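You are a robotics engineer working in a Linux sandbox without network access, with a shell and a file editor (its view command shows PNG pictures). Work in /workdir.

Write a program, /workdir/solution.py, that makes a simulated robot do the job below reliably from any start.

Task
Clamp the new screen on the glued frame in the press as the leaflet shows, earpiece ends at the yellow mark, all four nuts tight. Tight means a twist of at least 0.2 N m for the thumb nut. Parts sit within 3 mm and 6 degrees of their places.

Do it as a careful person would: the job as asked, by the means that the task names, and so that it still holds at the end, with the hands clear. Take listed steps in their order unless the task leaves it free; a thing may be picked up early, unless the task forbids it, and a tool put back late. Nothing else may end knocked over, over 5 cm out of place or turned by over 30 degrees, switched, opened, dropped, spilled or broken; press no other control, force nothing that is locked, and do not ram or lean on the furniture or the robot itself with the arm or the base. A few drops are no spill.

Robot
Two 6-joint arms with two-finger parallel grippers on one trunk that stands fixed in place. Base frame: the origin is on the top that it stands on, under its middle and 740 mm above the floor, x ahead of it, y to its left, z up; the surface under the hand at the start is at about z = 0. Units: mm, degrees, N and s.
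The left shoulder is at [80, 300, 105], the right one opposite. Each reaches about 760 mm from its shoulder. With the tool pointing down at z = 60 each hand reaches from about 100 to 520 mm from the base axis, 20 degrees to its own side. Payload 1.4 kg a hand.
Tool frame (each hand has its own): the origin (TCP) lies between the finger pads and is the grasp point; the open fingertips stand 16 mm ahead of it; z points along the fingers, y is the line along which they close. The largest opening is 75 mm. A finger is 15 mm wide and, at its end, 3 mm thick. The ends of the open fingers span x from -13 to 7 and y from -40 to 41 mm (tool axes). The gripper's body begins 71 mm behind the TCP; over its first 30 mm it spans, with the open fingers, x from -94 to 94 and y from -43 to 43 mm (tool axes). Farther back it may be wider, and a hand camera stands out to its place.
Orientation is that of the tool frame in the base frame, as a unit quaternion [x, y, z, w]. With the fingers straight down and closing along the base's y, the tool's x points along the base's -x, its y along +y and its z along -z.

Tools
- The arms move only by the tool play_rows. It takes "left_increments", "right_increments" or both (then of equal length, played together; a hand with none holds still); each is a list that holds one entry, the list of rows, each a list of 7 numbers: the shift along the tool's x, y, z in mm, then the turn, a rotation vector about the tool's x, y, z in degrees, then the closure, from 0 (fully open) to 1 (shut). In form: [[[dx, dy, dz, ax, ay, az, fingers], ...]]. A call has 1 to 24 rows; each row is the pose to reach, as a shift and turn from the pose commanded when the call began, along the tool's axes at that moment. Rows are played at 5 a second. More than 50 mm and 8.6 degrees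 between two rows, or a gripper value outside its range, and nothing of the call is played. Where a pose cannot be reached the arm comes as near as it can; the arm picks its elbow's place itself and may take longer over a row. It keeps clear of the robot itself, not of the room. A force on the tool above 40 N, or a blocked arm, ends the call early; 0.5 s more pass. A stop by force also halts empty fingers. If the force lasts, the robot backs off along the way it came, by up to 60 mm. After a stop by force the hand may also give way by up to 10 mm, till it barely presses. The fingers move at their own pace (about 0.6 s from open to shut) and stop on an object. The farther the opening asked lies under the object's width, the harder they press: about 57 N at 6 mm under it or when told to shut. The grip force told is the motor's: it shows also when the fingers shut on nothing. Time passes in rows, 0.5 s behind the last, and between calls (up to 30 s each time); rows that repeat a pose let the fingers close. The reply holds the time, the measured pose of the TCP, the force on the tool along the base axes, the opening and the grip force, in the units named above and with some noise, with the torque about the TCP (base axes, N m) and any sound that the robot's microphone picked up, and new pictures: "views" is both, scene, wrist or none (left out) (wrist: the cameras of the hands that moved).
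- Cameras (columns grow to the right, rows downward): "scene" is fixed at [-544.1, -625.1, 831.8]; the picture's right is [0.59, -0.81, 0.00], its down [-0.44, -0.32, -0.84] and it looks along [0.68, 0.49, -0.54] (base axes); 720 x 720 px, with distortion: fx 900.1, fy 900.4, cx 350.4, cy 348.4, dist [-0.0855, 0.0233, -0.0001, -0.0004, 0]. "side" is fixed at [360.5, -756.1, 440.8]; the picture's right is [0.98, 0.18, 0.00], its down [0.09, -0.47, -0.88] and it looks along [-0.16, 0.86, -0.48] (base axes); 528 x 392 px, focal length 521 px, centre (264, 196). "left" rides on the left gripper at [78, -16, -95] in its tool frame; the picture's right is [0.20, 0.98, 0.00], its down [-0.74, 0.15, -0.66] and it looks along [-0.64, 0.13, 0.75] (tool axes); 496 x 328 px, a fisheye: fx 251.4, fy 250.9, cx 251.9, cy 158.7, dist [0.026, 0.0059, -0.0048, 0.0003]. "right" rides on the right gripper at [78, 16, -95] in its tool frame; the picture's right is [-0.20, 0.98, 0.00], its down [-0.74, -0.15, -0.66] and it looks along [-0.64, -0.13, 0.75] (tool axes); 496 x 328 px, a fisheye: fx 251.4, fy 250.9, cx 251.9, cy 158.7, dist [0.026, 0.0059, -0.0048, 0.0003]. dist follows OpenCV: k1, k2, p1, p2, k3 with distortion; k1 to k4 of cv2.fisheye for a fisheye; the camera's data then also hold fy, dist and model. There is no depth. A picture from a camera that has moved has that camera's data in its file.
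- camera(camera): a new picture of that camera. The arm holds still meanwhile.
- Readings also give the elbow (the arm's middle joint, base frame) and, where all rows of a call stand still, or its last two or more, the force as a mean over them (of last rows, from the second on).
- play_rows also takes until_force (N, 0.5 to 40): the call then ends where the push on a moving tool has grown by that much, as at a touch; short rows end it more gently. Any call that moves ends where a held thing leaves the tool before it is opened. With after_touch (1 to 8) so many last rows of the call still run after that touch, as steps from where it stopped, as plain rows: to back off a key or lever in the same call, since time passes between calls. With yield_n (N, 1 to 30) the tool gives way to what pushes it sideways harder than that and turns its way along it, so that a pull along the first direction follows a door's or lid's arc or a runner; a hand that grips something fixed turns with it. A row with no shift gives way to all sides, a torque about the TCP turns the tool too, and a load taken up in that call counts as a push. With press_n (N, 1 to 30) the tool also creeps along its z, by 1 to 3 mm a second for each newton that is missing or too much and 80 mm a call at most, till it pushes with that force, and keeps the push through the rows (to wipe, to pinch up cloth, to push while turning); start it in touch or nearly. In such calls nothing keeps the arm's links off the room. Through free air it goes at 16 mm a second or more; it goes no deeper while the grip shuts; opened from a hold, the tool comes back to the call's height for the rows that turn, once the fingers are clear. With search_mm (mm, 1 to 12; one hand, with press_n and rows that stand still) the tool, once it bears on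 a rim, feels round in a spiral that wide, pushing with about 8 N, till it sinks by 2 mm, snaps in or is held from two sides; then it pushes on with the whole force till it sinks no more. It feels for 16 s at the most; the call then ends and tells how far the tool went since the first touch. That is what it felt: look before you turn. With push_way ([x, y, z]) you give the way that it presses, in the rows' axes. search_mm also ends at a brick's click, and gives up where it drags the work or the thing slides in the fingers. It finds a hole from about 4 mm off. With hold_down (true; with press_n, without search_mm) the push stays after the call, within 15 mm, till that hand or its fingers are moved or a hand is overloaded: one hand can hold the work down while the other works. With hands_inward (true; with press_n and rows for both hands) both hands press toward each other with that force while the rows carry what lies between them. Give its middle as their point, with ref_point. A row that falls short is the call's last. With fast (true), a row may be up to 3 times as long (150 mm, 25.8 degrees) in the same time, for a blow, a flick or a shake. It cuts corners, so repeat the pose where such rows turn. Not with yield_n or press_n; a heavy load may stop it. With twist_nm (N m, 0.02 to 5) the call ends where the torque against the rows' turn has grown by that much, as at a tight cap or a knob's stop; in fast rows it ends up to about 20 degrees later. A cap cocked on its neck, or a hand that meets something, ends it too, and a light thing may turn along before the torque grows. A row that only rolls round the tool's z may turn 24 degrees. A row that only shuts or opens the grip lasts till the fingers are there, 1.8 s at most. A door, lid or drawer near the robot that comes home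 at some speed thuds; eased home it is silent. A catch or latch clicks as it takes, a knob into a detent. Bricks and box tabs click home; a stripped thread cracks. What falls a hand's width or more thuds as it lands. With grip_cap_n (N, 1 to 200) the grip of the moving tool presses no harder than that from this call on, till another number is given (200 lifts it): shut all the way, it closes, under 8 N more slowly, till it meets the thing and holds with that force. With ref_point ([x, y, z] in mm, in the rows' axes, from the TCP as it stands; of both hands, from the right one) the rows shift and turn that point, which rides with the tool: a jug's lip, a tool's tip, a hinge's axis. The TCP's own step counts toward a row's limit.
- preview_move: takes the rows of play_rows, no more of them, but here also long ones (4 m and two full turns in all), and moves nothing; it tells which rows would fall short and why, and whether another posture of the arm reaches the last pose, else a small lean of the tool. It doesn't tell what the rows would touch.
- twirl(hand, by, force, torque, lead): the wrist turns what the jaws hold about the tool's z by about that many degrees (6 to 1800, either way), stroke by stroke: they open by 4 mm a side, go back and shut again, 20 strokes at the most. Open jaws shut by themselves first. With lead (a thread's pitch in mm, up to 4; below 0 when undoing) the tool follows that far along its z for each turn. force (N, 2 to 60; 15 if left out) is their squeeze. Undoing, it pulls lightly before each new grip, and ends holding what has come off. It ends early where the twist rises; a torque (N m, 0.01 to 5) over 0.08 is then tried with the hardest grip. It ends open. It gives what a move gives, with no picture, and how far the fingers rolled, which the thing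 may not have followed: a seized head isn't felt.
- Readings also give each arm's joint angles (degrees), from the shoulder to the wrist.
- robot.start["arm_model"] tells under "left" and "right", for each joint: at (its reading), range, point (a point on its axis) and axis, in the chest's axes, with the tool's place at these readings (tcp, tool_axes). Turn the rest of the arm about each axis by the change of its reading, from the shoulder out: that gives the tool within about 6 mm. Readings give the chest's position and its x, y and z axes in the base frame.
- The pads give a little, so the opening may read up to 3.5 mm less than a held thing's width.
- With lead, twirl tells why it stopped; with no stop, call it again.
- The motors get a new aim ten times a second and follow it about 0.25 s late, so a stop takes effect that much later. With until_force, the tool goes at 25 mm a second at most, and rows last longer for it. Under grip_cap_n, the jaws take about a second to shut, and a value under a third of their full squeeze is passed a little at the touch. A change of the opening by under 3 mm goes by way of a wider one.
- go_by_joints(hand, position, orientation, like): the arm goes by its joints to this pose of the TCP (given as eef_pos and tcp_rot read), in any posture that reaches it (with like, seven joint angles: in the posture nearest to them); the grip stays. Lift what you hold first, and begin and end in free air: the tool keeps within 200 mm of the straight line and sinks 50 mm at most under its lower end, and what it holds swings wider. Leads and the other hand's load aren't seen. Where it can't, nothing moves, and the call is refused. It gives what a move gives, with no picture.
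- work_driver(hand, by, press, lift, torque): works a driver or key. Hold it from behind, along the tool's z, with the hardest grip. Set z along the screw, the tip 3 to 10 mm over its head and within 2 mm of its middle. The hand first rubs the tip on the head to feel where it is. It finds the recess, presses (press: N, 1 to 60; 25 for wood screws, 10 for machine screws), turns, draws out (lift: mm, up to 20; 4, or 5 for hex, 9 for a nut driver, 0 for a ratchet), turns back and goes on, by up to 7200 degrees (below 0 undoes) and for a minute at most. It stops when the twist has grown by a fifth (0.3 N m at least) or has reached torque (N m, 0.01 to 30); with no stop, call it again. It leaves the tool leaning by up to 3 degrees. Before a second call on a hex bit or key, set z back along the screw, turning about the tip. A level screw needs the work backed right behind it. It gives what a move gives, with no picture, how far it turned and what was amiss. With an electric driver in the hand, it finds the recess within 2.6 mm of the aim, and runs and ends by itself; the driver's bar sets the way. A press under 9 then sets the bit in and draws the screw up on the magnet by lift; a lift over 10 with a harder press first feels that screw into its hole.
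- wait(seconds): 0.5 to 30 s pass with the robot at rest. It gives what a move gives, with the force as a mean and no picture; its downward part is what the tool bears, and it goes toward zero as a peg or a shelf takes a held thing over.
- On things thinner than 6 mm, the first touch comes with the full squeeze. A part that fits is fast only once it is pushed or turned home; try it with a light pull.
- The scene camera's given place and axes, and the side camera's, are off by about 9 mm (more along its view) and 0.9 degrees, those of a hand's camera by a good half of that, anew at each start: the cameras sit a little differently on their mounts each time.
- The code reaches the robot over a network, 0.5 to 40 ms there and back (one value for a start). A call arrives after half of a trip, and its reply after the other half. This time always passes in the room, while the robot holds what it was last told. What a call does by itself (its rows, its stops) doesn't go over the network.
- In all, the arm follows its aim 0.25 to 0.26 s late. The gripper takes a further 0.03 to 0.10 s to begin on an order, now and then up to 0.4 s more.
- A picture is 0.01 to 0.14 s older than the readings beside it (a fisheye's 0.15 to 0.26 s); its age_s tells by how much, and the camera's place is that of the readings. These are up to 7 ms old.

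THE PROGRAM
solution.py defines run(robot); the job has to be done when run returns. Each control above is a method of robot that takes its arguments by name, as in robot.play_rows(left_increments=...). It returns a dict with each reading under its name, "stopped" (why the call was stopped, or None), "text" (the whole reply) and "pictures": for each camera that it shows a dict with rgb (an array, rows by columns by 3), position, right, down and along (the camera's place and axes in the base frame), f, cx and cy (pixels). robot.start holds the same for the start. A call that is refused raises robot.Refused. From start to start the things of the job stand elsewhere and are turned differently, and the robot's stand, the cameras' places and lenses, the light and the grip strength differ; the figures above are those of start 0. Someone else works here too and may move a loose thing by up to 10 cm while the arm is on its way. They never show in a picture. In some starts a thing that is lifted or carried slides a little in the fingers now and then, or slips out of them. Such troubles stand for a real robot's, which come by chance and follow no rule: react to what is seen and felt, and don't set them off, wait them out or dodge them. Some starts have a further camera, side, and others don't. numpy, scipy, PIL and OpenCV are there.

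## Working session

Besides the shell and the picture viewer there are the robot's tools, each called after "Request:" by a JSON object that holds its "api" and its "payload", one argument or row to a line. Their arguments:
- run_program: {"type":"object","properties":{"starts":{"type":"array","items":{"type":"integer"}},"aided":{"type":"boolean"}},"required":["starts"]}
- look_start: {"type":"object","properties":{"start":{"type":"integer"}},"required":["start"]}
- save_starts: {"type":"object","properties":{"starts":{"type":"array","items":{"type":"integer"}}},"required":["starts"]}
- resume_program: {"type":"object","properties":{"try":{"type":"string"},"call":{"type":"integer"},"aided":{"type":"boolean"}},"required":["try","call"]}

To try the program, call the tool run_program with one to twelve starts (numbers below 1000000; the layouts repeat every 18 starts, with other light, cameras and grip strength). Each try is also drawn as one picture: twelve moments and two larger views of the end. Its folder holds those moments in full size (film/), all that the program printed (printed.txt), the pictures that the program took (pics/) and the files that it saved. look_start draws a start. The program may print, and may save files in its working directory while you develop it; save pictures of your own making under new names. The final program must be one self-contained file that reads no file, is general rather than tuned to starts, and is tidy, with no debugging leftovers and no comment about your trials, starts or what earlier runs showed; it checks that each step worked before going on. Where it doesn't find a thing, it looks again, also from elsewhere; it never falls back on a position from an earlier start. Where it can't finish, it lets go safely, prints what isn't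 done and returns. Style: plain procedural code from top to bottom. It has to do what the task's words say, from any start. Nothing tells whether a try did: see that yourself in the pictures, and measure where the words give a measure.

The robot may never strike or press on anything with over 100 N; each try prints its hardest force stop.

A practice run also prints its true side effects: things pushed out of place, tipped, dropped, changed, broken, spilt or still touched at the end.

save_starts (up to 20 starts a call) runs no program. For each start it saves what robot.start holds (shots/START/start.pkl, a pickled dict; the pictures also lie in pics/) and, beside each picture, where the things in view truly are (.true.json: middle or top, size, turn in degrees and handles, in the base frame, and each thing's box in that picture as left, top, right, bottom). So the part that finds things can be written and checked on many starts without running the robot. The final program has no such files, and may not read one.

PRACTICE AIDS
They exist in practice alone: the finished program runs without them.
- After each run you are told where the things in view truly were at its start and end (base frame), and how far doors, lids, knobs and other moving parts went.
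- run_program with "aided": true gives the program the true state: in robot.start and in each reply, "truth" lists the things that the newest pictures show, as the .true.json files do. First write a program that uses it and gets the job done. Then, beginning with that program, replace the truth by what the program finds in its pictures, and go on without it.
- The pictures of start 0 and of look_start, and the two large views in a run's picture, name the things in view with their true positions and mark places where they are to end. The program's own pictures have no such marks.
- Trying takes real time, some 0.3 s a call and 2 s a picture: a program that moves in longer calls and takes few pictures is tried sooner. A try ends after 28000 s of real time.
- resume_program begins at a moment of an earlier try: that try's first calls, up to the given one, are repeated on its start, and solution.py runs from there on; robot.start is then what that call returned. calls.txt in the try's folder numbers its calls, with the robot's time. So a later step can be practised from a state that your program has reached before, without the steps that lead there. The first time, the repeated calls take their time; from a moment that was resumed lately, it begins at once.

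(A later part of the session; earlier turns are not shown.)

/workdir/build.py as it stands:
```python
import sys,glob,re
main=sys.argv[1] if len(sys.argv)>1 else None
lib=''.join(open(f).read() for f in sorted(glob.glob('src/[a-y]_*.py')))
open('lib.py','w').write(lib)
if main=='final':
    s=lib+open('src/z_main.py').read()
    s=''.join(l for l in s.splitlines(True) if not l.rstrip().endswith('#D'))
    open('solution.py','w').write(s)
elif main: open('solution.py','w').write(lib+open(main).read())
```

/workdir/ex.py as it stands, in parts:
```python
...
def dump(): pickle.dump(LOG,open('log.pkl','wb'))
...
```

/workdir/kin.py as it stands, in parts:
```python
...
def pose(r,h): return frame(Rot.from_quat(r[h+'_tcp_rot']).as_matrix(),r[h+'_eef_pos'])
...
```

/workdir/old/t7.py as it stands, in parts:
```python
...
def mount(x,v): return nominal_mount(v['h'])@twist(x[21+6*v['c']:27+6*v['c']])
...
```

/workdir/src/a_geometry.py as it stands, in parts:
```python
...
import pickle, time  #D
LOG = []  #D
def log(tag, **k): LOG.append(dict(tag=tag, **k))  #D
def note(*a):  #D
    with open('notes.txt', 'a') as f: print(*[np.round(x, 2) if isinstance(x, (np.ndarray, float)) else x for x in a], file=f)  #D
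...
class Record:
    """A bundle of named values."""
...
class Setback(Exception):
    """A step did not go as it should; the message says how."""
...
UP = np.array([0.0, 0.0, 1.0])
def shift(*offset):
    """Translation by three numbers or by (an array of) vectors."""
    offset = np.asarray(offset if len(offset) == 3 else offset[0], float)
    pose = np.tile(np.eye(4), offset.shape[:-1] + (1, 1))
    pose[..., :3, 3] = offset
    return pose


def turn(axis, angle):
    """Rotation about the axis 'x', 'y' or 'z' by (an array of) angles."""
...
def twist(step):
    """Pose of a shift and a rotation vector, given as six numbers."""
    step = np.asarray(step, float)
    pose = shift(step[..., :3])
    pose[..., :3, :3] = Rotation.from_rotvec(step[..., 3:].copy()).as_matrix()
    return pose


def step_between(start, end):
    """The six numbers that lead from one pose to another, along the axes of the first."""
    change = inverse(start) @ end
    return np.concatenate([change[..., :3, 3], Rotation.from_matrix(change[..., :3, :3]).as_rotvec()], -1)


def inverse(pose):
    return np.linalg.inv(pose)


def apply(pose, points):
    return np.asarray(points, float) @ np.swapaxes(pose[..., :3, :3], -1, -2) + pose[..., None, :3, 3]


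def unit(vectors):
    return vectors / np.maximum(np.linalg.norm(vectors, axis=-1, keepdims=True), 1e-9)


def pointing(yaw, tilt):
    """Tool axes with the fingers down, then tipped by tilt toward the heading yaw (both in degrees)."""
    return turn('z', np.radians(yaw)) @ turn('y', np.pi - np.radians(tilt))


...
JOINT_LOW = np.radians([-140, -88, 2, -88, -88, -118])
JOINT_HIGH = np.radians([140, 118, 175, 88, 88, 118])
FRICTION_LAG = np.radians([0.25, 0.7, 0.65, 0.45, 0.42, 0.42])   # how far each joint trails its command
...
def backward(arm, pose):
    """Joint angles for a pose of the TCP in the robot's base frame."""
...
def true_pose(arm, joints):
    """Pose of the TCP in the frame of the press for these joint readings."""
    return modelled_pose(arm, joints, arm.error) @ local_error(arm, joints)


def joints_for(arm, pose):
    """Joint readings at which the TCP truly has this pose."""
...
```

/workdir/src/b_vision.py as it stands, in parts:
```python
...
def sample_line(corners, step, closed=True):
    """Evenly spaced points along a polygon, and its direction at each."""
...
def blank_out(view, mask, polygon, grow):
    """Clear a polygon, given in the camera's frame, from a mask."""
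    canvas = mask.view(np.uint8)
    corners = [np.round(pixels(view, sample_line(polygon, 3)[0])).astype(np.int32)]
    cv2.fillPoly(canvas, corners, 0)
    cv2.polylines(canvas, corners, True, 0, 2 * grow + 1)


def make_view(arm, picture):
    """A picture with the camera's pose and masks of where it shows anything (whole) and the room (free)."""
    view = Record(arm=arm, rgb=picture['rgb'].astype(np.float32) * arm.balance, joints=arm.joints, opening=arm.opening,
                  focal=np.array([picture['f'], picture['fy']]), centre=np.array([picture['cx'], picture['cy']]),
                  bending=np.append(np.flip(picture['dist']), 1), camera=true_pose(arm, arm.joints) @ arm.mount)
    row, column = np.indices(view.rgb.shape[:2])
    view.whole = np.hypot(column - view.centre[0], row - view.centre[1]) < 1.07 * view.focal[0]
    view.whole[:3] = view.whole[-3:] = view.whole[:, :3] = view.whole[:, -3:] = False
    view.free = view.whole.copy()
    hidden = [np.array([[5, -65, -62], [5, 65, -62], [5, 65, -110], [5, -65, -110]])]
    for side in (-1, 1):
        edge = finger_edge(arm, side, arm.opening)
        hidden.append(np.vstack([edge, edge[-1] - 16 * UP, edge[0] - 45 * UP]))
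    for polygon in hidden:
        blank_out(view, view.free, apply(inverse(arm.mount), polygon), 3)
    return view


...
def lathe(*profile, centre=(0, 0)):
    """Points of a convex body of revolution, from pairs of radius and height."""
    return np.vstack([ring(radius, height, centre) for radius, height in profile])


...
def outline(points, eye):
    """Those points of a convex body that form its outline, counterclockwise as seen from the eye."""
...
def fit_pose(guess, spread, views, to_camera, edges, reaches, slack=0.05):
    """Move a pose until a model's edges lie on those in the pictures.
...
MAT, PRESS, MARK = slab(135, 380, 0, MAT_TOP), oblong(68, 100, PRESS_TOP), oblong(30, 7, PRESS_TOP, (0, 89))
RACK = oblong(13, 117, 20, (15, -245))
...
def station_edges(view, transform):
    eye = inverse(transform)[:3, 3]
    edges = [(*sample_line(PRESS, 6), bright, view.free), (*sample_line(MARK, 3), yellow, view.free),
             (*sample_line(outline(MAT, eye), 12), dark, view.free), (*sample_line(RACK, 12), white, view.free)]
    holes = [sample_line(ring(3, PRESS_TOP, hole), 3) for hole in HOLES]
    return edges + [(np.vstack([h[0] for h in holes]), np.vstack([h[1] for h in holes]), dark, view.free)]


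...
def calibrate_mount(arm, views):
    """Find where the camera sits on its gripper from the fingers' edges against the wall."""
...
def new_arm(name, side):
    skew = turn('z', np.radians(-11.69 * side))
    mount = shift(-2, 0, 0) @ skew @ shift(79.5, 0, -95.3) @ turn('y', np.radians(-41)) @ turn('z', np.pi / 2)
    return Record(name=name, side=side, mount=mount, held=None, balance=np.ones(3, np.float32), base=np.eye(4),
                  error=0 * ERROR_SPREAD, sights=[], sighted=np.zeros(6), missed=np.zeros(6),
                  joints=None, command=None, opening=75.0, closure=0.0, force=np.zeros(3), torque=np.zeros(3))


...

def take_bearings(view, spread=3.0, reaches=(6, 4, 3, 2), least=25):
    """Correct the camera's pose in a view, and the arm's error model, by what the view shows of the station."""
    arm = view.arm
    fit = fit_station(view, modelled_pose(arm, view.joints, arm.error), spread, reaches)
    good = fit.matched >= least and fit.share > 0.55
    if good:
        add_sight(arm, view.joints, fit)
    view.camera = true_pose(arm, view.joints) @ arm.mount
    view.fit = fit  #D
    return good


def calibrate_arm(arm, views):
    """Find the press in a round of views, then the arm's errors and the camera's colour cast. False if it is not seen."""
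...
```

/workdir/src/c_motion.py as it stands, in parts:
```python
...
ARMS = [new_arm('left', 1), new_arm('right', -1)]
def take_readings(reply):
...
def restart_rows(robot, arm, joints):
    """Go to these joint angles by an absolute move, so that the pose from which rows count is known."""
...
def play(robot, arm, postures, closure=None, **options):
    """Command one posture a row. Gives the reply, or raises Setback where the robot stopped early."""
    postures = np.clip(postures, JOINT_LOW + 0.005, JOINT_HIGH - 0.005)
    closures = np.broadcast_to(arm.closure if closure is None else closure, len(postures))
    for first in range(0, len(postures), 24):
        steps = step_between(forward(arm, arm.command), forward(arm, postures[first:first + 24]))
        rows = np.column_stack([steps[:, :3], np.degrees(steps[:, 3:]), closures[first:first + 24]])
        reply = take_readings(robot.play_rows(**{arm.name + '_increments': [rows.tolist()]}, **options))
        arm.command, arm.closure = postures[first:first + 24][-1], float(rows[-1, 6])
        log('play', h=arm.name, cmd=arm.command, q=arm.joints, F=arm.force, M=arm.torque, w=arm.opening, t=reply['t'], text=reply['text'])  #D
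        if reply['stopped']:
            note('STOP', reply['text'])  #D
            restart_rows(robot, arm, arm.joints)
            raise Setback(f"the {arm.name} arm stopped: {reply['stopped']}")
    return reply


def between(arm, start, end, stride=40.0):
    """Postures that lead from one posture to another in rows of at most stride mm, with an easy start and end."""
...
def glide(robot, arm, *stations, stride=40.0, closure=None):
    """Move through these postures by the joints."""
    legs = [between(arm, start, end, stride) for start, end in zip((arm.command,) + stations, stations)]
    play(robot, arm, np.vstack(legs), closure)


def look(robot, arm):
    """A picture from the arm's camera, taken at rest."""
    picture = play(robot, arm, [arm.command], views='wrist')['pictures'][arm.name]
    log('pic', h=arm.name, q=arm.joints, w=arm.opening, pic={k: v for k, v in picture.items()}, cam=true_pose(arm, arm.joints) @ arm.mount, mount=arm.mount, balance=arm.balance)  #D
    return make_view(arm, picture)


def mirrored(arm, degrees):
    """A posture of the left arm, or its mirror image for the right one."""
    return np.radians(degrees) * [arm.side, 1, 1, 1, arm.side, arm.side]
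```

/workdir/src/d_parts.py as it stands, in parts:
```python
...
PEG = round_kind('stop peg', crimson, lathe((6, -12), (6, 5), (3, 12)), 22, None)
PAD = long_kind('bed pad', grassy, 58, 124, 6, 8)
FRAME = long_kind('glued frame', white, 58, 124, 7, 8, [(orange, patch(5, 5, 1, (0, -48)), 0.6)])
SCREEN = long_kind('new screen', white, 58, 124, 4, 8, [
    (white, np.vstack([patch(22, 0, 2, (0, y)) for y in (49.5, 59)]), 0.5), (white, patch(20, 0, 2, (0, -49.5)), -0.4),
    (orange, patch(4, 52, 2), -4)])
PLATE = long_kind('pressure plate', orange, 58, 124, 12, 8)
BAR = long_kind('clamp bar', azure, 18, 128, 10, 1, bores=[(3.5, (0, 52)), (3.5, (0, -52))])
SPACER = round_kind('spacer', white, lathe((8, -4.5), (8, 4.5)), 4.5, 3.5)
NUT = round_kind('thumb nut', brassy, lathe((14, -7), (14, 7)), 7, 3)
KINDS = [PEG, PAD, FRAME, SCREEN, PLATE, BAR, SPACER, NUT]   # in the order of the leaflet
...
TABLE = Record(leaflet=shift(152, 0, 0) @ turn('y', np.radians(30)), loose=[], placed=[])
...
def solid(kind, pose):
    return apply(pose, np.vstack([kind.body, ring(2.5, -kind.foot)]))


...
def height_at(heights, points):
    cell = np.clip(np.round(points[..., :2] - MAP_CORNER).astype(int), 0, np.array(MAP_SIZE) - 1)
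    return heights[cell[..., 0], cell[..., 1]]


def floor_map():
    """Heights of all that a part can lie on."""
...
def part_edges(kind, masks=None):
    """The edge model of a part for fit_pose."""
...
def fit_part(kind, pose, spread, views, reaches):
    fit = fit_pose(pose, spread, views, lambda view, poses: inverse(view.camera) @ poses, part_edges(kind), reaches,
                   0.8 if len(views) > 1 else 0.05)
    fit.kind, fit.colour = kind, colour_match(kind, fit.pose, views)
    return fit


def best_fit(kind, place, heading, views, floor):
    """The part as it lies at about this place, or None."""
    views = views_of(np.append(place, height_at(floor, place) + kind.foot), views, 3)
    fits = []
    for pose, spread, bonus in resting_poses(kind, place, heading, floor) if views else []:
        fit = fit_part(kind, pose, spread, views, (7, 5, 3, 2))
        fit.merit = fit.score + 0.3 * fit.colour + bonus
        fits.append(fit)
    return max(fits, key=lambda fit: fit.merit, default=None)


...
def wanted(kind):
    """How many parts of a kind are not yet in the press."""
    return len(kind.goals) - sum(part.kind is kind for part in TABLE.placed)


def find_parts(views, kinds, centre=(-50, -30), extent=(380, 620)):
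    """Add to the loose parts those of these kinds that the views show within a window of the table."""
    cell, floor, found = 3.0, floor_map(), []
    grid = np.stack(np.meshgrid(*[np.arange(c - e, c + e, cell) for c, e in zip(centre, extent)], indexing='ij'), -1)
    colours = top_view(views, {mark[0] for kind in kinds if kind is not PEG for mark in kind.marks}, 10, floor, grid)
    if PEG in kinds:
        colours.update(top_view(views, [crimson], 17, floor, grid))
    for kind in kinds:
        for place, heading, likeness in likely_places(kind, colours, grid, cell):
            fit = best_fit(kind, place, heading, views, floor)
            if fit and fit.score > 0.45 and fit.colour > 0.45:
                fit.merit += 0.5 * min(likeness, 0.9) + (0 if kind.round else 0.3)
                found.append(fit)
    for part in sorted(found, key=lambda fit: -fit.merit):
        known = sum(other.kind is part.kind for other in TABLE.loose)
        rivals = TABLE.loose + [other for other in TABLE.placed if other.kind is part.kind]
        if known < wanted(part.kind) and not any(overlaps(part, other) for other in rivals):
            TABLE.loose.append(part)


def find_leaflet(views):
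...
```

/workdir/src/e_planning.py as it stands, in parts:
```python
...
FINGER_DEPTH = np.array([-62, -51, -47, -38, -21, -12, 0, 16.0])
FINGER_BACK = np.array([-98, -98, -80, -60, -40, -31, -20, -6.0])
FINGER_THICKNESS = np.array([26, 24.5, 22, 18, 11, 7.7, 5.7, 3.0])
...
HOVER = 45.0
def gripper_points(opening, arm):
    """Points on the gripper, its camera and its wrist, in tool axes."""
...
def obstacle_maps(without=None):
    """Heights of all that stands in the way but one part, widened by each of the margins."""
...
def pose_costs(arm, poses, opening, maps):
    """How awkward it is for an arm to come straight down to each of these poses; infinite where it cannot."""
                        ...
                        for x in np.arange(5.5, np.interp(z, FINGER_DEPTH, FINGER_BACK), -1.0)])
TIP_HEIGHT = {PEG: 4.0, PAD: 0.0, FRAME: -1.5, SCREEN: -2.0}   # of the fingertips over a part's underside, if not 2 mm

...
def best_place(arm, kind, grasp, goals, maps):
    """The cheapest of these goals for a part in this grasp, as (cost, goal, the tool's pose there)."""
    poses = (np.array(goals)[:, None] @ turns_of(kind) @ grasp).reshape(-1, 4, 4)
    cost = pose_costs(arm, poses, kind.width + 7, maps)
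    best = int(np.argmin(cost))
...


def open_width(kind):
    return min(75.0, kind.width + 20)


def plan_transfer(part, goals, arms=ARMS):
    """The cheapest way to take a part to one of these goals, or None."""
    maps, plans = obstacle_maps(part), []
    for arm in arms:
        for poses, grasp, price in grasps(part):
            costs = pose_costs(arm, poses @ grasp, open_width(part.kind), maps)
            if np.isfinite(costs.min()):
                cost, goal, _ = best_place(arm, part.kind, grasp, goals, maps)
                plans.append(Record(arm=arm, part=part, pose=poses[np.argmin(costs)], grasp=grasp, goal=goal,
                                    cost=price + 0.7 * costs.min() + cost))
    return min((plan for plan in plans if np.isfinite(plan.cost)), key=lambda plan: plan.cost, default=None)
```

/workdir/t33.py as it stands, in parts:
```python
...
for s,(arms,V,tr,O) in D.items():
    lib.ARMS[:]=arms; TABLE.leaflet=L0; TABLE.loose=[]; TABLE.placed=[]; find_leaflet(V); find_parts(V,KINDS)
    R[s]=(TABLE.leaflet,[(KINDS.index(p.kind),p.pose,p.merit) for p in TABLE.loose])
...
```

```bash
cd /workdir && python3 - <<'E'
import re
def sub(f,a,b,n=1):
    s=open(f).read(); assert s.count(a)>=1,(f,a); open(f,'w').write(s.replace(a,b) if n==0 else s.replace(a,b,n))
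sub('src/a_geometry.py',"LOG = []  #D\ndef log(tag, **k): LOG.append(dict(tag=tag, **k))  #D\n",
"def log(tag, **k):  #D\n    with open('log.pkl', 'ab') as f: pickle.dump(dict(tag=tag, **k), f)  #D\n")
sub('src/c_motion.py',"pic={k: v for k, v in picture.items()}, cam=true_pose(arm, arm.joints) @ arm.mount, mount=arm.mount, balance=arm.balance)",
"pic={k: v for k, v in picture.items() if k != 'rgb'}, cam=true_pose(arm, arm.joints) @ arm.mount, mount=arm.mount, balance=arm.balance, held=arm.held and (arm.held.kind.name, arm.held.pose), state=snapshot(), sig=picture['rgb'][100, 100:140].copy())")
sub('src/d_parts.py',"lathe((14, -7), (14, 7)), 7, 3)","lathe((13, -7), (13, 7)), 7, 3)")
sub('src/b_vision.py',"joints=None, command=None,","joints=None, command=None, droop=np.zeros(6),")
sub('src/e_planning.py',"TIP_HEIGHT = {PEG: 4.0, PAD: 0.0, FRAME: -1.5, SCREEN: -2.0}","TIP_HEIGHT = {PEG: 4.0, PAD: 1.0, FRAME: 0.5, SCREEN: -1.0}")
E
cat > src/f_handling.py <<'E'


# ---------------------------------------------------------------- getting about

PARKED = (45, 0, 95, 80, 0, 0)
# A dying wiggle works each joint to the middle of its friction.
WIGGLE = np.outer([1.6, -1.4, 1.2, -1, 0.8, -0.6, 0.3, 0], [1, 1, -1, 1, 1, 1] * FRICTION_LAG)


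def closure_for(width):
    return float(np.clip(1 - width / 75, 0, 1))


def tool_pose(arm):
    return true_pose(arm, arm.joints)


def raised(arm, joints, rise):
    """A posture with the tool that much higher, leaning where the wrist cannot keep it as it is."""
    lifted = joints_for(arm, shift(rise * UP) @ true_pose(arm, joints))
    return np.clip(lifted, JOINT_LOW + 0.03, JOINT_HIGH - 0.03)


def travel(robot, arm, target, closure=None):
    """Go to a posture by the lowest way that is clear of everything."""
    heights = cv2.dilate(obstacle_maps()[-1], np.ones((25, 25), np.uint8))
    points = gripper_points(arm.opening, arm)
    if arm.held:
        points = np.vstack([points, solid(arm.held.kind, arm.held.pose)])
    ways = []
    for tucked in (False, True):
        for rise in (0, 25, 50, 80, 120):
            ends = [raised(arm, joints, rise) for joints in (arm.command, target)]
            middle = [np.array([end[0], -0.1, 1.6, 1.35, end[4], end[5]]) for end in ends] if tucked else []
            stations = [ends[0], *middle, ends[1]]
            path = np.vstack([between(arm, start, end, 20) for start, end in zip(stations, stations[1:])])
            placed = apply(true_pose(arm, path), points)
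            gap = (placed[..., 2] - height_at(heights, placed)).min()
            ways.append((max(0, 18 - gap) + 0.01 * rise + 2 * tucked, (stations if rise else middle) + [target]))
    shortfall, stations = min(ways, key=lambda way: way[0])
    note('  travel', arm.name, shortfall, len(stations))  #D
    glide(robot, arm, *stations, stride=35.0, closure=closure)


def line_to(arm, pose, stride):
    """Commands that take the tool straight to a pose, ahead of the joints by their friction."""
    start = tool_pose(arm)
    step = step_between(start, pose)
    count = int(max(np.linalg.norm(step[:3]) / stride, np.linalg.norm(step[3:]) / 0.08)) + 1
    line = joints_for(arm, start @ twist(np.outer(np.arange(1, count + 1) / count, step)))
    return line + arm.droop, np.clip(line[-1] - arm.joints, -FRICTION_LAG, FRICTION_LAG)


def slide(robot, arm, pose, stride=15.0):
    """Move straight to a pose and wiggle there; gives what is left of the way, along the axes of the press."""
    line, lead = line_to(arm, pose, stride)
    play(robot, arm, np.vstack([line[:-1] + lead, line[-1] + WIGGLE]))
    return pose[:3, 3] - tool_pose(arm)[:3, 3]


def settle(robot, arm, pose, within=0.7):
    """Come to rest at a pose in free air, and learn how far the joints droop there."""
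    for _ in range(3):
        miss = slide(robot, arm, pose)
        arm.droop = arm.droop + 0.7 * np.clip(joints_for(arm, pose) - arm.joints, -FRICTION_LAG, FRICTION_LAG)
        note('  settle', miss, np.degrees(arm.droop))  #D
        if np.linalg.norm(miss) < within:
            break


def withdraw(robot, arm, rise=HOVER):
    line, lead = line_to(arm, shift(rise * UP) @ tool_pose(arm), 12.0)
    play(robot, arm, line + lead)


def set_jaws(robot, arm, width, **options):
    play(robot, arm, [arm.command] * 2, closure_for(width), **options)
    play(robot, arm, [arm.command])


# ---------------------------------------------------------------- close looks

def observe(robot, arm):
    """Look, and correct by it the arm's bearings and the pose of what the hand holds."""
    view = look(robot, arm)
    if arm.held:
        fit_held(arm, view)
        blank_part(view, view.free, arm.held.kind, tool_pose(arm) @ arm.held.pose, 4)
    view.open = view.free.copy()
    for part in TABLE.placed + TABLE.loose:
        blank_part(view, view.open, part.kind, part.pose, 3)
    good = take_bearings(view)
    note('  bearings', good, view.fit.matched, view.fit.sighted, arm.missed[:3], np.degrees(arm.missed[3:]))  #D
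    return view


def blank_part(view, mask, kind, pose, grow):
    corners = apply(inverse(view.camera), outline(solid(kind, pose), view.camera[:3, 3]))
    if corners[:, 2].min() > 0:
        blank_out(view, mask, corners, grow)


def behind_fingers(points, eye, opening):
    """Which of these points, in tool axes, a finger hides from the eye."""
    x, y, z = np.moveaxis(points[:, None] + unit(eye - points)[:, None] * np.arange(2, 70, 1.5)[:, None], -1, 0)
    inside = (z < 17) & (x < 6.5) & (x > np.interp(z, FINGER_DEPTH, FINGER_BACK) - 1)
    across = np.abs(y) - opening / 2
    return np.any(inside & (across > -0.3) & (across < np.interp(z, FINGER_DEPTH, FINGER_THICKNESS) + 1), 1)


def fit_held(arm, view):
    """Find how the part in the hand lies: it can have slid along the pads and turned about their axis."""
    part = arm.held
    pads = shift(-2, 0, 10)
    seat = inverse(pads) @ part.pose

    def edges(view, transform):
        in_tool = arm.mount @ transform @ seat
        shown = []
        for points, directions, cue, mask in part_edges(part.kind, view.whole)(view, transform @ seat):
            clear = ~behind_fingers(apply(in_tool, points), arm.mount[:3, 3], arm.opening)
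            shown.append((apply(seat, points[clear]), directions[clear] @ seat[:3, :3].T, cue, mask))
        return shown

    fit = fit_pose(pads, [2, 0.5, 1.5, 0.015, 0.06, 0.015], [view], lambda view, poses: inverse(arm.mount) @ poses, edges,
                   (8, 6, 4, 3, 2, 2))
    step = step_between(pads, fit.pose)  #D
    note('  held', fit.matched, fit.sighted, fit.score, step[:3], np.degrees(step[3:]), fit.bias)  #D
    if fit.share > 0.5:
        part.pose = fit.pose @ seat
    return fit.share > 0.5


# ---------------------------------------------------------------- taking and placing

def hover_over(arm, pose):
    return joints_for(arm, shift(HOVER * UP) @ pose)


def heading_of(pose):
    return np.arctan2(-pose[0, 1], pose[1, 1])


def take(robot, plan, goals):
    """Look at a part from close by, plan anew by that look, grasp it and lift it."""
    arm, part, kind = plan.arm, plan.part, plan.part.kind
    views = []
    for _ in range(3):
        travel(robot, arm, hover_over(arm, plan.pose @ plan.grasp), closure_for(open_width(kind)))
        views.append(observe(robot, arm))
        fit = best_fit(kind, part.pose[:2, 3], heading_of(part.pose), views, floor_map(), (14, 9, 6, 4, 3, 2))
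        note('  close fit', fit and (fit.pose[:3, 3] - part.pose[:3, 3]), fit and (round(fit.score, 2), round(fit.colour, 2), round(fit.pose[2, 2], 2)))  #D
        if not fit or fit.score < 0.4 or fit.colour < 0.45:
            raise Setback(f'the {kind.name} is not where it was')
        part.pose = fit.pose
        plan = plan_transfer(part, goals, [arm])
        if not plan:
            raise Setback(f'there is no room to grasp the {kind.name}')
        if np.abs(hover_over(arm, plan.pose @ plan.grasp) - arm.joints).max() < 0.25:
            break
    tool = plan.pose @ plan.grasp
    slide(robot, arm, shift(22 * UP) @ tool)
    settle(robot, arm, tool, 1.2)
    look(robot, arm)  #D
    before = inverse(tool_pose(arm)) @ plan.pose
    set_jaws(robot, arm, 0)
    note('  grip', arm.opening, arm.force)  #D
    if abs(arm.opening + 1.5 - kind.width) > 4:
        set_jaws(robot, arm, open_width(kind))
        withdraw(robot, arm)
        raise Setback(f'the fingers missed the {kind.name}')
    TABLE.loose.remove(part)
    arm.held = Record(kind=kind, pose=squared(kind, before))
    withdraw(robot, arm)


def squared(kind, pose):
    """How a part that lay at this pose in the tool's frame lies once the jaws have lined it up."""
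    across = pose[:3, :3].T @ [0, 1, 0]
    aim = unit(across * ([1, 1, 0] if kind.round else [1, 0, 0]))
    lined_up = pose @ twist([0, 0, 0, *np.cross(aim, across)])
    return shift(0, -lined_up[1, 3], 0) @ lined_up


ENTRY = {PEG: 10, PAD: 24, FRAME: 18, SCREEN: 11, PLATE: 7, BAR: 24, SPACER: 14, NUT: 2}   # way from first touch to seat


def place(robot, arm, goals):
    kind, maps = arm.held.kind, obstacle_maps()
    cost, goal, tool = best_place(arm, kind, inverse(arm.held.pose), goals, maps)
    seat = tool @ arm.held.pose

    def above(height):
        return shift(height * UP) @ seat @ inverse(arm.held.pose)

    travel(robot, arm, joints_for(arm, above(HOVER)))
    observe(robot, arm)
    settle(robot, arm, above(ENTRY[kind] + 5), 1.0)
    observe(robot, arm)
    settle(robot, arm, above(ENTRY[kind] + 3), 0.6)
    look(robot, arm)  #D
    depth = min(6, ENTRY[kind] + 1)
    left = slide(robot, arm, above(ENTRY[kind] - depth), 3.0)
    note('  entered', left, arm.force)  #D
    observe(robot, arm)
    if left[2] < -2 and kind is not NUT:
        way = (tool_pose(arm)[:3, :3].T @ -UP).tolist()
        reply = play(robot, arm, [arm.command] * 3, press_n=6, search_mm=5, push_way=way)
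        note('  search', reply['text'][:400], above(0)[:3, 3] - tool_pose(arm)[:3, 3])  #D
        restart_rows(robot, arm, arm.joints + arm.droop)
        observe(robot, arm)
    left = slide(robot, arm, above(-2), 5.0)
    note('  seated', left, arm.force)  #D
    look(robot, arm)  #D
    if kind is NUT:
        for _ in range(3):
            reply = take_readings(robot.twirl(hand=arm.name, by=1800, force=15, torque=0.3, lead=1.0))
            note('  twirl', reply['text'][:700], above(0)[:3, 3] - tool_pose(arm)[:3, 3])  #D
            restart_rows(robot, arm, arm.joints + arm.droop)
            arm.closure = closure_for(arm.opening)
            look(robot, arm)  #D
    play(robot, arm, [arm.joints + arm.droop])
    set_jaws(robot, arm, kind.width + 7)
    arm.held = None
    TABLE.placed.append(Record(kind=kind, pose=goal))
    withdraw(robot, arm)
    view = observe(robot, arm)
    fit = fit_part(kind, goal, [2, 2, 2, 0.02, 0.02, 0.03], [view], (8, 6, 4, 3, 2))
    note('  placed', fit.pose[:3, 3] - goal[:3, 3], fit.score, fit.colour)  #D


# ---------------------------------------------------------------- the job

SURVEY = [(45, 0, 95, 80, 10, -50), (35, 5, 95, 75, 20, -65), (25, 10, 90, 75, 25, -60), (20, -5, 100, 70, 0, -55),
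          (-5, 15, 85, 75, 30, -80), (-5, 0, 95, 75, 20, -90), (-20, -5, 100, 75, 5, -95), (-10, 5, 90, 65, 0, 20),
          (-40, 15, 75, 70, 0, 0), (-70, 5, 95, 80, -20, 70)]
READY = (10, 5, 90, 65, 0, 0)


def prepare(robot):
    take_readings(robot.start)
    views = []
    for arm in ARMS:
        restart_rows(robot, arm, mirrored(arm, READY))
        glide(robot, arm, backward(arm, shift(380, 400 * arm.side, 260) @ pointing(25 * arm.side, 60)))
        fingers = [look(robot, arm)]
        play(robot, arm, [arm.command] * 3, 0.66)
        arm.mount = calibrate_mount(arm, fingers + [look(robot, arm)]).pose
        own = []
        for posture in SURVEY:
            glide(robot, arm, mirrored(arm, posture), closure=0)
            own.append(look(robot, arm))
        glide(robot, arm, mirrored(arm, READY), mirrored(arm, PARKED))
        if not calibrate_arm(arm, own):
            raise Setback('the press is not to be seen')
        views += own
    find_leaflet(views)
    find_parts(views, KINDS)


def free_goals(kind):
    return [goal for goal in kind.goals if not any(part.pose is goal for part in TABLE.placed)]


def install(robot, kind):
    goals = free_goals(kind)
    plans = [plan_transfer(part, goals) for part in TABLE.loose if part.kind is kind]
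    plan = min(filter(None, plans), key=lambda plan: plan.cost, default=None)
    if not plan:
        raise Setback(f'no {kind.name} can be reached')
    note(kind.name, plan.arm.name, plan.pose[:3, 3], plan.goal[:3, 3], plan.cost, np.degrees(np.arccos(-plan.grasp[2, 2])))  #D
    for arm in ARMS:
        if arm is not plan.arm and np.abs(arm.command - mirrored(arm, PARKED)).max() > 0.01:
            travel(robot, arm, mirrored(arm, PARKED))
    take(robot, plan, goals)
    place(robot, plan.arm, goals)
def snapshot():  #D
    part = lambda p: p and (KINDS.index(p.kind), p.pose)  #D
    return dict(arms=[dict(a.__dict__, held=part(a.held), sights=list(a.sights)) for a in ARMS], leaflet=TABLE.leaflet, loose=[part(p) for p in TABLE.loose], placed=[part(p) for p in TABLE.placed])  #D
def restore(s):  #D
    part = lambda p: p and Record(kind=KINDS[p[0]], pose=next((g for g in KINDS[p[0]].goals if np.allclose(g, p[1])), p[1]))  #D
    for a, d in zip(ARMS, s['arms']): a.__dict__.update(d); a.held = part(a.held); a.sights = list(a.sights)  #D
    TABLE.leaflet, TABLE.loose, TABLE.placed = s['leaflet'], [part(p) for p in s['loose']], [part(p) for p in s['placed']]  #D
class Counted:  #D
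    def __init__(self, robot): self.robot, self.start, self.Refused, self.calls = robot, robot.start, robot.Refused, 0  #D
    def __getattr__(self, name):  #D
        def call(**k):  #D
            r = getattr(self.robot, name)(**k); self.calls += 1; self.t = r.get('t'); return r  #D
        return call  #D
def checkpoint(robot):  #D
    pickle.dump(snapshot(), open(f'state_{robot.calls}.pkl', 'wb')); note('== call', robot.calls, 't', robot.t, time.strftime('%T'))  #D
E
python3 - <<'E'
def sub(f,a,b):
    s=open(f).read(); assert s.count(a)==1,(f,a,s.count(a)); open(f,'w').write(s.replace(a,b))
import os; os.chdir('/workdir')
sub('src/d_parts.py',"def best_fit(kind, place, heading, views, floor):","def best_fit(kind, place, heading, views, floor, reaches=(7, 5, 3, 2)):")
sub('src/d_parts.py',"fit = fit_part(kind, pose, spread, views, (7, 5, 3, 2))","fit = fit_part(kind, pose, spread, views, reaches)")
sub('src/b_vision.py',"""    edges = [(*sample_line(PRESS, 6), bright, view.free), (*sample_line(MARK, 3), yellow, view.free),
             (*sample_line(outline(MAT, eye), 12), dark, view.free), (*sample_line(RACK, 12), white, view.free)]""",
"""    edges = [(*sample_line(PRESS, 6), bright, view.open), (*sample_line(MARK, 3), yellow, view.open),
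             (*sample_line(outline(MAT, eye), 12), dark, view.open), (*sample_line(RACK, 12), white, view.open)]""")
sub('src/b_vision.py',"np.vstack([h[1] for h in holes]), dark, view.free)]","np.vstack([h[1] for h in holes]), dark, view.open)]")
sub('src/b_vision.py',"""        blank_out(view, view.free, apply(inverse(arm.mount), polygon), 3)
""","""        blank_out(view, view.free, apply(inverse(arm.mount), polygon), 3)
    view.open = view.free
""")
sub('src/d_parts.py',"""            fit.merit += 0.5 * min""","""            fit.merit += 0.5 * min""") if False else None
sub('src/d_parts.py',"""        fit.merit = fit.score + 0.3 * fit.colour + bonus
""","""        fit.merit = fit.score + 0.3 * fit.colour + bonus
        if abs(fit.pose[2, 2]) > 0.997 and abs(fit.pose[2, 3] - pose[2, 3]) < 3:
            fit.pose = settled(fit.pose, pose[2, 3], views[0])
""")
sub('src/d_parts.py',"def best_fit(",'''def settled(pose, height, view):
    """A nearly level pose made level, and moved along the line of sight to its height."""
    sight = pose[:3, 3] - view.camera[:3, 3]
    return shift(pose[:3, 3] + sight * (height - pose[2, 3]) / min(sight[2], -0.6 * np.linalg.norm(sight))) @ turn('z', heading_of(pose))


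def best_fit(''')
sub('src/f_handling.py','''def heading_of(pose):
    return np.arctan2(-pose[0, 1], pose[1, 1])


''','')
sub('src/a_geometry.py','def pointing(','''def heading_of(pose):
    return np.arctan2(-pose[0, 1], pose[1, 1])


def pointing(''')
sub('src/e_planning.py',"""            costs = pose_costs(arm, poses @ grasp, open_width(part.kind), maps)
""","""            costs = pose_costs(arm, poses @ grasp, open_width(part.kind), maps)
            costs += 2 * np.minimum(np.abs(joints_for(arm, shift(HOVER * UP) @ poses @ grasp) - arm.joints).max(1), 0.4)
""")
E
cat > m_dev.py <<'E'


def run(robot):
    import traceback
    robot = Counted(robot)
    try:
        prepare(robot)
        for kind in KINDS:
            fails = 0
            while wanted(kind) and fails < 1:
                checkpoint(robot)
                try:
                    install(robot, kind)
                except Setback as e:
                    note('SETBACK', e); fails += 1
                    if any(a.held for a in ARMS): return
                if kind is NUT: return
    except Exception:
        note(traceback.format_exc()); print(traceback.format_exc()[-600:])
E
python3 build.py m_dev.py && python3 t33.py && sed -i 's/lib.ARMS\[:\]=arms;/lib.ARMS[:]=arms; [setattr(a,"joints",mirrored(a,PARKED)) for a in arms];/' t34.py && python3 t34.py
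```

```text
0 [6, 1, 1, 1, 1, 2, 4, 4] [np.float64(1.57), np.float64(1.93), np.float64(1.82), np.float64(1.99), np.float64(1.89), np.float64(1.86), np.float64(1.38), np.float64(1.42)] [] [np.float64(1.0), np.float64(1.0)]
2 [6, 1, 1, 1, 1, 2, 4, 4] [np.float64(1.39), np.float64(1.93), np.float64(1.83), np.float64(2.01), np.float64(1.92), np.float64(1.82), np.float64(1.19), np.float64(1.23)] [] [np.float64(1.0), np.float64(1.0)]
3 [6, 1, 1, 1, 1, 2, 4, 4] [np.float64(1.52), np.float64(1.93), np.float64(1.76), np.float64(2.06), np.float64(1.87), np.float64(1.9), np.float64(1.27), np.float64(1.28)] [('b nut', [-144.0, -137.0, 11.0], 58)] [np.float64(1.0), np.float64(1.0)]
4 [6, 1, 1, 1, 1, 2, 4, 4] [np.float64(1.41), np.float64(1.97), np.float64(1.72), np.float64(2.04), np.float64(1.81), np.float64(1.97), np.float64(1.16), np.float64(0.86)] [('b nut', [-129.0, 443.0, 13.0], 90)] [np.float64(1.0), np.float64(1.0)]
5 [6, 1, 1, 1, 1, 2, 4, 4] [np.float64(1.53), np.float64(1.91), np.float64(1.8), np.float64(2.03), np.float64(1.88), np.float64(1.91), np.float64(1.39), np.float64(1.38)] [] [np.float64(1.0), np.float64(1.0)]
7 [6, 1, 1, 1, 1, 2, 4, 4] [np.float64(1.16), np.float64(1.95), np.float64(1.84), np.float64(2.02), np.float64(1.89), np.float64(1.87), np.float64(1.44), np.float64(1.3)] [] [np.float64(1.0), np.float64(1.0)]
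9 [6, 1, 1, 1, 1, 2, 4, 4] [np.float64(1.37), np.float64(1.97), np.float64(1.76), np.float64(1.99), np.float64(1.92), np.float64(1.91), np.float64(1.29), np.float64(1.14)] [('b nut', [-142.0, -295.0, 13.0], 50)] [np.float64(1.0), np.float64(1.0)]
10 [6, 1, 1, 1, 1, 2, 4, 4] [np.float64(1.6), np.float64(1.87), np.float64(1.61), np.float64(2.0), np.float64(2.0), np.float64(1.92), np.float64(1.33), np.float64(1.11)] [('b nut', [-143.0, -146.0, 11.0], 50), ('b nut', [-150.0, -200.0, 13.0], 91)] [np.float64(1.0), np.float64(1.0)]
12 [6, 1, 1, 1, 1, 2, 4, 4] [np.float64(1.6), np.float64(1.82), np.float64(1.8), np.float64(2.02), np.float64(1.97), np.float64(1.9), np.float64(1.32), np.float64(1.41)] [] [np.float64(1.0), np.float64(1.0)]
14 [6, 1, 1, 1, 1, 2, 4, 4] [np.float64(1.54), np.float64(1.92), np.float64(1.83), np.float64(2.04), np.float64(1.79), np.float64(1.77), np.float64(1.41), np.float64(1.21)] [] [np.float64(1.0), np.float64(1.0)]
15 [6, 1, 1, 1, 1, 2, 4, 4] [np.float64(1.53), np.float64(1.89), np.float64(1.76), np.float64(2.06), np.float64(1.74), np.float64(1.91), np.float64(1.31), np.float64(1.33)] [('b nut', [-144.0, -366.0, 12.0], 25), ('b nut', [-143.0, -78.0, 11.0], 49)] [np.float64(1.0), np.float64(1.0)]
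17 [6, 1, 1, 1, 1, 2, 4, 4] [np.float64(1.61), np.float64(1.86), np.float64(1.71), np.float64(1.98), np.float64(1.96), np.float64(1.93), np.float64(1.3), np.float64(1.32)] [] [np.float64(1.0), np.float64(1.0)]
0 [390. 100.] l7/1 l7/1 r14/2 l7/1 l14/2 r21/2 | l7/4 | l7/3 | l7/3 | r28/5 | l7/1 l7/1 | r14/1 r28/2 r28/2 l35/3 | r14/2 l7/1 l14/1 l42/4 | 6
2 [390. 100.] r14/1 r0/2 r21/2 r35/3 r28/3 l14/2 | l7/4 | l7/3 | l7/3 | r28/5 | l7/1 l14/1 | l7/1 pacer:NONE[222, -246]t90 r14/1 pacer:NONE[-145, -145]t89 | r21/2 l21/2 l14/2 l21/2 | 6
3 [340. 100.] r7/1 l7/1 l7/1 l21/2 l7/1 r14/2 | l7/3 | l7/3 | l7/3 | r21/3 | l7/1 l7/1 | r14/1 r28/2 l21/1 r28/2 | l7/1 r28/2 l14/2 b nut:NONE[-144, -137]t58 | 6
4 [340. 150.] l7/1 l7/1 r14/1 l0/1 l0/1 p peg:NONE[-167, -101]t91 | l7/3 | l7/3 | l7/3 | r28/3 | l7/1 l7/1 | l21/1 l7/1 r28/3 pacer:NONE[-149, -297]t91 | l7/1 l7/1 l7/1 l-46/2 | 7
5 [390. 100.] r14/1 r21/2 r-10/3 r35/3 l21/2 l14/2 | l7/4 | l7/3 | l7/3 | l7/2 | l28/2 l14/1 | l7/1 r21/1 pacer:NONE[-238, -257]t90 r35/3 | r21/2 l14/2 l14/2 l21/2 | 6
7 [390.  50.] r7/1 r7/1 r14/2 r28/2 r21/3 r42/4 | l7/4 | l7/4 | l7/4 | r21/4 | l7/1 l14/1 | l7/1 r-10/2 l28/3 r28/2 | r14/1 r-20/3 r28/2 l28/3 | 5
9 [390. 100.] l7/1 l21/2 p peg:NONE[217, -246]t0 r0/1 r21/2 p peg:NONE[-156, -50]t98 | l7/4 | l7/3 | l7/3 | r28/5 | p bar:NONE[-67, 384]t27 l7/1 | r14/1 l7/1 l14/1 pacer:NONE[141, -407]t90 | l14/2 l28/2 l14/2 r28/2 | 5
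10 [390. -50.] r7/1 r7/1 r7/1 l7/1 l21/3 r35/2 | l14/4 | l14/4 | l14/4 | plate:NONE[147, -297]t11 | l14/1 l28/2 | r7/1 r14/1 r14/1 r21/2 | r7/1 l28/3 r-10/3 r66/5 | 6
12 [390. 100.] l7/1 r14/1 l21/2 l7/1 l21/2 r21/2 | l7/4 | l7/3 | l7/3 | r28/5 | l7/1 l7/1 | l7/1 r21/2 pacer:NONE[-265, -315]t90 r35/3 | l14/2 l7/1 l14/2 l21/3 | 6
14 [340.  50.] r7/1 r0/1 l7/1 r7/2 r14/2 p peg:NONE[-194, -353]t0 | l7/3 | l7/3 | l7/3 | r28/7 | l-30/8 l7/1 | r7/1 r14/1 r21/2 pacer:NONE[-185, 11]t90 | l7/1 r14/1 r21/2 r28/2 | 5
15 [340. 100.] l28/2 r7/1 l7/1 r7/1 l7/1 r42/4 | l7/3 | l7/3 | l7/3 | r28/3 | l7/1 l7/1 | l7/1 l70/5 r60/7 l14/1 | l7/1 r-20/3 b nut:NONE[-144, -366]t25 b nut:NONE[-143, -78]t49 | 6
17 [340. -50.] r7/1 l0/1 r7/1 r7/1 p peg:NONE[-206, -272]t0 r7/1 | l7/4 | l7/4 | l7/4 | r7/3 | l7/1 l21/1 | r0/1 r0/1 r14/2 r14/1 | r7/1 r7/1 r7/1 r14/1 | 6
```

```bash
cd /workdir && python3 - <<'E'
def sub(f,a,b):
    s=open(f).read(); assert s.count(a)==1,(f,a,s.count(a)); open(f,'w').write(s.replace(a,b))
sub('src/c_motion.py',"t=reply['t'], text=reply['text'])  #D","t=reply['t'], text=reply['text'], truth=reply.get('truth'), T=true_pose(arm, arm.joints))  #D")
sub('m_dev.py',"        prepare(robot)\n","        log('start', truth=robot.start.get('truth')); prepare(robot)\n")
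E
python3 build.py m_dev.py
```

```text
(no output)
```

Request:
{"api": "run_program", "payload": {
  "starts": [0,3,12],
  "aided": true
}}

```text
start 0: the program ran to its end; ended at 156 s after 77 calls; force stops 0; side effects: press peg is still touched; picture: runs/008_start0/film.png
truly, at the start (base frame, mm): bed pad middle [480.0, 305.0, 18.0], turned -90.0 degrees; glued frame middle [390.0, 305.0, 19.0], turned -90.0 degrees; new screen middle [300.0, 305.0, 17.0], turned -90.0 degrees; pressure plate middle [478.0, -115.0, 14.0], turned -90.0 degrees; stop peg middle [337.0, -28.0, 25.0], turned -160.0 degrees; stop peg middle [351.0, -147.0, 25.0], turned -113.0 degrees; stop peg middle [208.0, 7.0, 17.0], turned 147.0 degrees; stop peg middle [517.0, -210.0, 25.0], turned 161.0 degrees; stop peg middle [178.0, -93.0, 17.0], turned 60.0 degrees; stop peg middle [263.0, -126.0, 25.0], turned 108.0 degrees; clamp bar middle [280.0, 395.0, 13.0], turned -88.0 degrees; clamp bar middle [307.0, 456.0, 13.0], turned 80.0 degrees; nylon spacer middle [480.0, -235.0, 13.0], turned -45.0 degrees; nylon spacer middle [273.0, -289.0, 5.0], turned 43.0 degrees; nylon spacer middle [269.0, -231.0, 13.0], turned -145.0 degrees; nylon spacer middle [398.0, -288.0, 8.0], turned -1.0 degrees
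truly, at the end (base frame, mm): bed pad middle [480.0, 305.0, 18.0], turned -90.0 degrees; glued frame middle [390.0, 305.0, 19.0], turned -90.0 degrees; new screen middle [300.0, 305.0, 17.0], turned -90.0 degrees; pressure plate middle [478.0, -115.0, 14.0], turned -90.0 degrees; stop peg middle [337.0, -28.0, 25.0], turned -160.0 degrees; stop peg middle [351.0, -147.0, 25.0], turned -113.0 degrees; stop peg middle [390.0, 168.0, 31.0], turned 167.0 degrees; stop peg middle [517.0, -210.0, 25.0], turned 161.0 degrees; stop peg middle [178.0, -93.0, 17.0], turned 60.0 degrees; stop peg middle [263.0, -126.0, 25.0], turned 108.0 degrees; clamp bar middle [280.0, 395.0, 13.0], turned -88.0 degrees; clamp bar middle [307.0, 456.0, 13.0], turned 80.0 degrees; nylon spacer middle [480.0, -235.0, 13.0], turned -45.0 degrees; nylon spacer middle [273.0, -289.0, 5.0], turned 43.0 degrees; nylon spacer middle [269.0, -231.0, 13.0], turned -145.0 degrees; nylon spacer middle [398.0, -288.0, 8.0], turned -1.0 degrees

start 3: the program ran to its end; ended at 480 s after 234 calls; force stops 0; side effects: press bed is still touched; press peg is still touched; picture: runs/008_start3/film.png
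truly, at the start (base frame, mm): bed pad middle [430.0, 305.0, 18.0], turned -90.0 degrees; glued frame middle [340.0, 305.0, 19.0], turned -90.0 degrees; new screen middle [250.0, 305.0, 17.0], turned -90.0 degrees; pressure plate middle [448.0, -279.0, 14.0], turned -51.0 degrees; stop peg middle [218.0, 46.0, 25.0], turned -4.0 degrees; stop peg middle [332.0, -176.0, 25.0], turned 25.0 degrees; stop peg middle [431.0, -99.0, 25.0], turned 107.0 degrees; stop peg middle [438.0, -15.0, 25.0], turned 109.0 degrees; stop peg middle [129.0, -104.0, 17.0], turned 173.0 degrees; stop peg middle [221.0, -84.0, 25.0], turned -97.0 degrees; clamp bar middle [340.0, 405.0, 13.0], turned -90.0 degrees; clamp bar middle [340.0, 455.0, 13.0], turned -90.0 degrees; nylon spacer middle [235.0, -146.0, 13.0], turned -69.0 degrees; nylon spacer middle [452.0, 38.0, 13.0], turned -26.0 degrees; nylon spacer middle [342.0, -302.0, 5.0], turned 120.0 degrees; nylon spacer middle [540.0, -194.0, 5.0], turned -162.0 degrees
truly, at the end (base frame, mm): bed pad middle [430.0, 305.0, 18.0], turned -90.0 degrees; glued frame middle [340.0, 305.0, 19.0], turned -90.0 degrees; new screen middle [250.0, 305.0, 17.0], turned -90.0 degrees; pressure plate middle [448.0, -279.0, 14.0], turned -51.0 degrees; stop peg middle [340.0, 168.0, 31.0], turned -4.0 degrees; stop peg middle [377.0, 81.0, 30.0], turned 124.0 degrees; stop peg middle [393.0, 65.0, 90.0], turned 80.0 degrees; stop peg middle [375.0, 152.0, 31.0], turned 108.0 degrees; stop peg middle [304.0, 152.0, 31.0], turned -59.0 degrees; stop peg middle [304.0, 48.0, 31.0], turned -66.0 degrees; clamp bar middle [340.0, 405.0, 13.0], turned -90.0 degrees; clamp bar middle [340.0, 455.0, 13.0], turned -90.0 degrees; nylon spacer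 middle [235.0, -146.0, 13.0], turned -69.0 degrees; nylon spacer middle [452.0, 38.0, 13.0], turned -26.0 degrees; nylon spacer middle [342.0, -302.0, 5.0], turned 120.0 degrees; nylon spacer middle [540.0, -194.0, 5.0], turned -162.0 degrees
e 555, in play
    reply = take_readings(robot.play_rows(**{arm.name + '_increments': [rows.tolist()]}, **options))
                          ~~~~~~~~~~~~~~~^^^^^^^^^^^^^^^^^^^^^^^^^^^^^^^^^^^^^^^^^^^^^^^^^^^^^^^^^^
  File "solution.py", line 1278, in call
    r = getattr(self.robot, name)(**k); self.calls += 1; self.t = r.get('t'); return r  #D
    return self._answer()
           ~~~~~~~~~~~~^^
Refused: row 1 steps farther than a row can; nothing moved

start 12: the program ran to its end; ended at 1021 s after 515 calls; force stops 0; side effects: none; picture: runs/008_start12/film.png
truly, at the start (base frame, mm): bed pad middle [480.0, 305.0, 18.0], turned -90.0 degrees; glued frame middle [390.0, 305.0, 19.0], turned -90.0 degrees; new screen middle [300.0, 305.0, 17.0], turned -90.0 degrees; pressure plate middle [497.0, -161.0, 14.0], turned 88.0 degrees; stop peg middle [300.0, -253.0, 25.0], turned 0.0 degrees; stop peg middle [457.0, -245.0, 25.0], turned 135.0 degrees; stop peg middle [356.0, -122.0, 25.0], turned -55.0 degrees; stop peg middle [223.0, 148.0, 17.0], turned 129.0 degrees; stop peg middle [439.0, -23.0, 25.0], turned -108.0 degrees; stop peg middle [196.0, -104.0, 17.0], turned 77.0 degrees; clamp bar middle [390.0, 405.0, 13.0], turned -90.0 degrees; clamp bar middle [390.0, 455.0, 13.0], turned -90.0 degrees; nylon spacer middle [205.0, -323.0, 5.0], turned -80.0 degrees; nylon spacer middle [126.0, -214.0, 5.0], turned -176.0 degrees; nylon spacer middle [433.0, -279.0, 13.0], turned 24.0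 degrees; nylon spacer middle [284.0, 35.0, 13.0], turned -18.0 degrees
truly, at the end (base frame, mm): bed pad middle [390.0, 92.0, 38.0], turned 90.0 degrees; glued frame middle [392.0, 91.0, 44.0], turned -90.0 degrees; new screen middle [393.0, 107.0, 48.0], turned -90.0 degrees; pressure plate middle [390.0, 101.0, 56.0], turned 88.0 degrees; stop peg middle [426.0, 152.0, 31.0], turned -34.0 degrees; stop peg middle [391.0, 169.0, 31.0], turned 145.0 degrees; stop peg middle [354.0, 48.0, 31.0], turned -148.0 degrees; stop peg middle [341.0, 187.0, 30.0], turned 128.0 degrees; clamp bar middle [391.0, 138.0, 67.0], turned -91.0 degrees; clamp bar middle [391.0, 62.0, 68.0], turned -90.0 degrees; nylon spacer middle [339.0, 62.0, 78.0], turned -38.0 degrees; nylon spacer middle [126.0, -214.0, 5.0], turned -176.0 degrees; nylon spacer middle [433.0, -279.0, 13.0], turned 24.0 degrees; nylon spacer middle [339.0, 138.0, 77.0], turned 121.0 degrees; thumb nut middle [272.0, 103.0, 15.0], turned 36.0 degrees; thumb nut middle [294.0, -79.0, 15.0], turned -86.0 degrees
```

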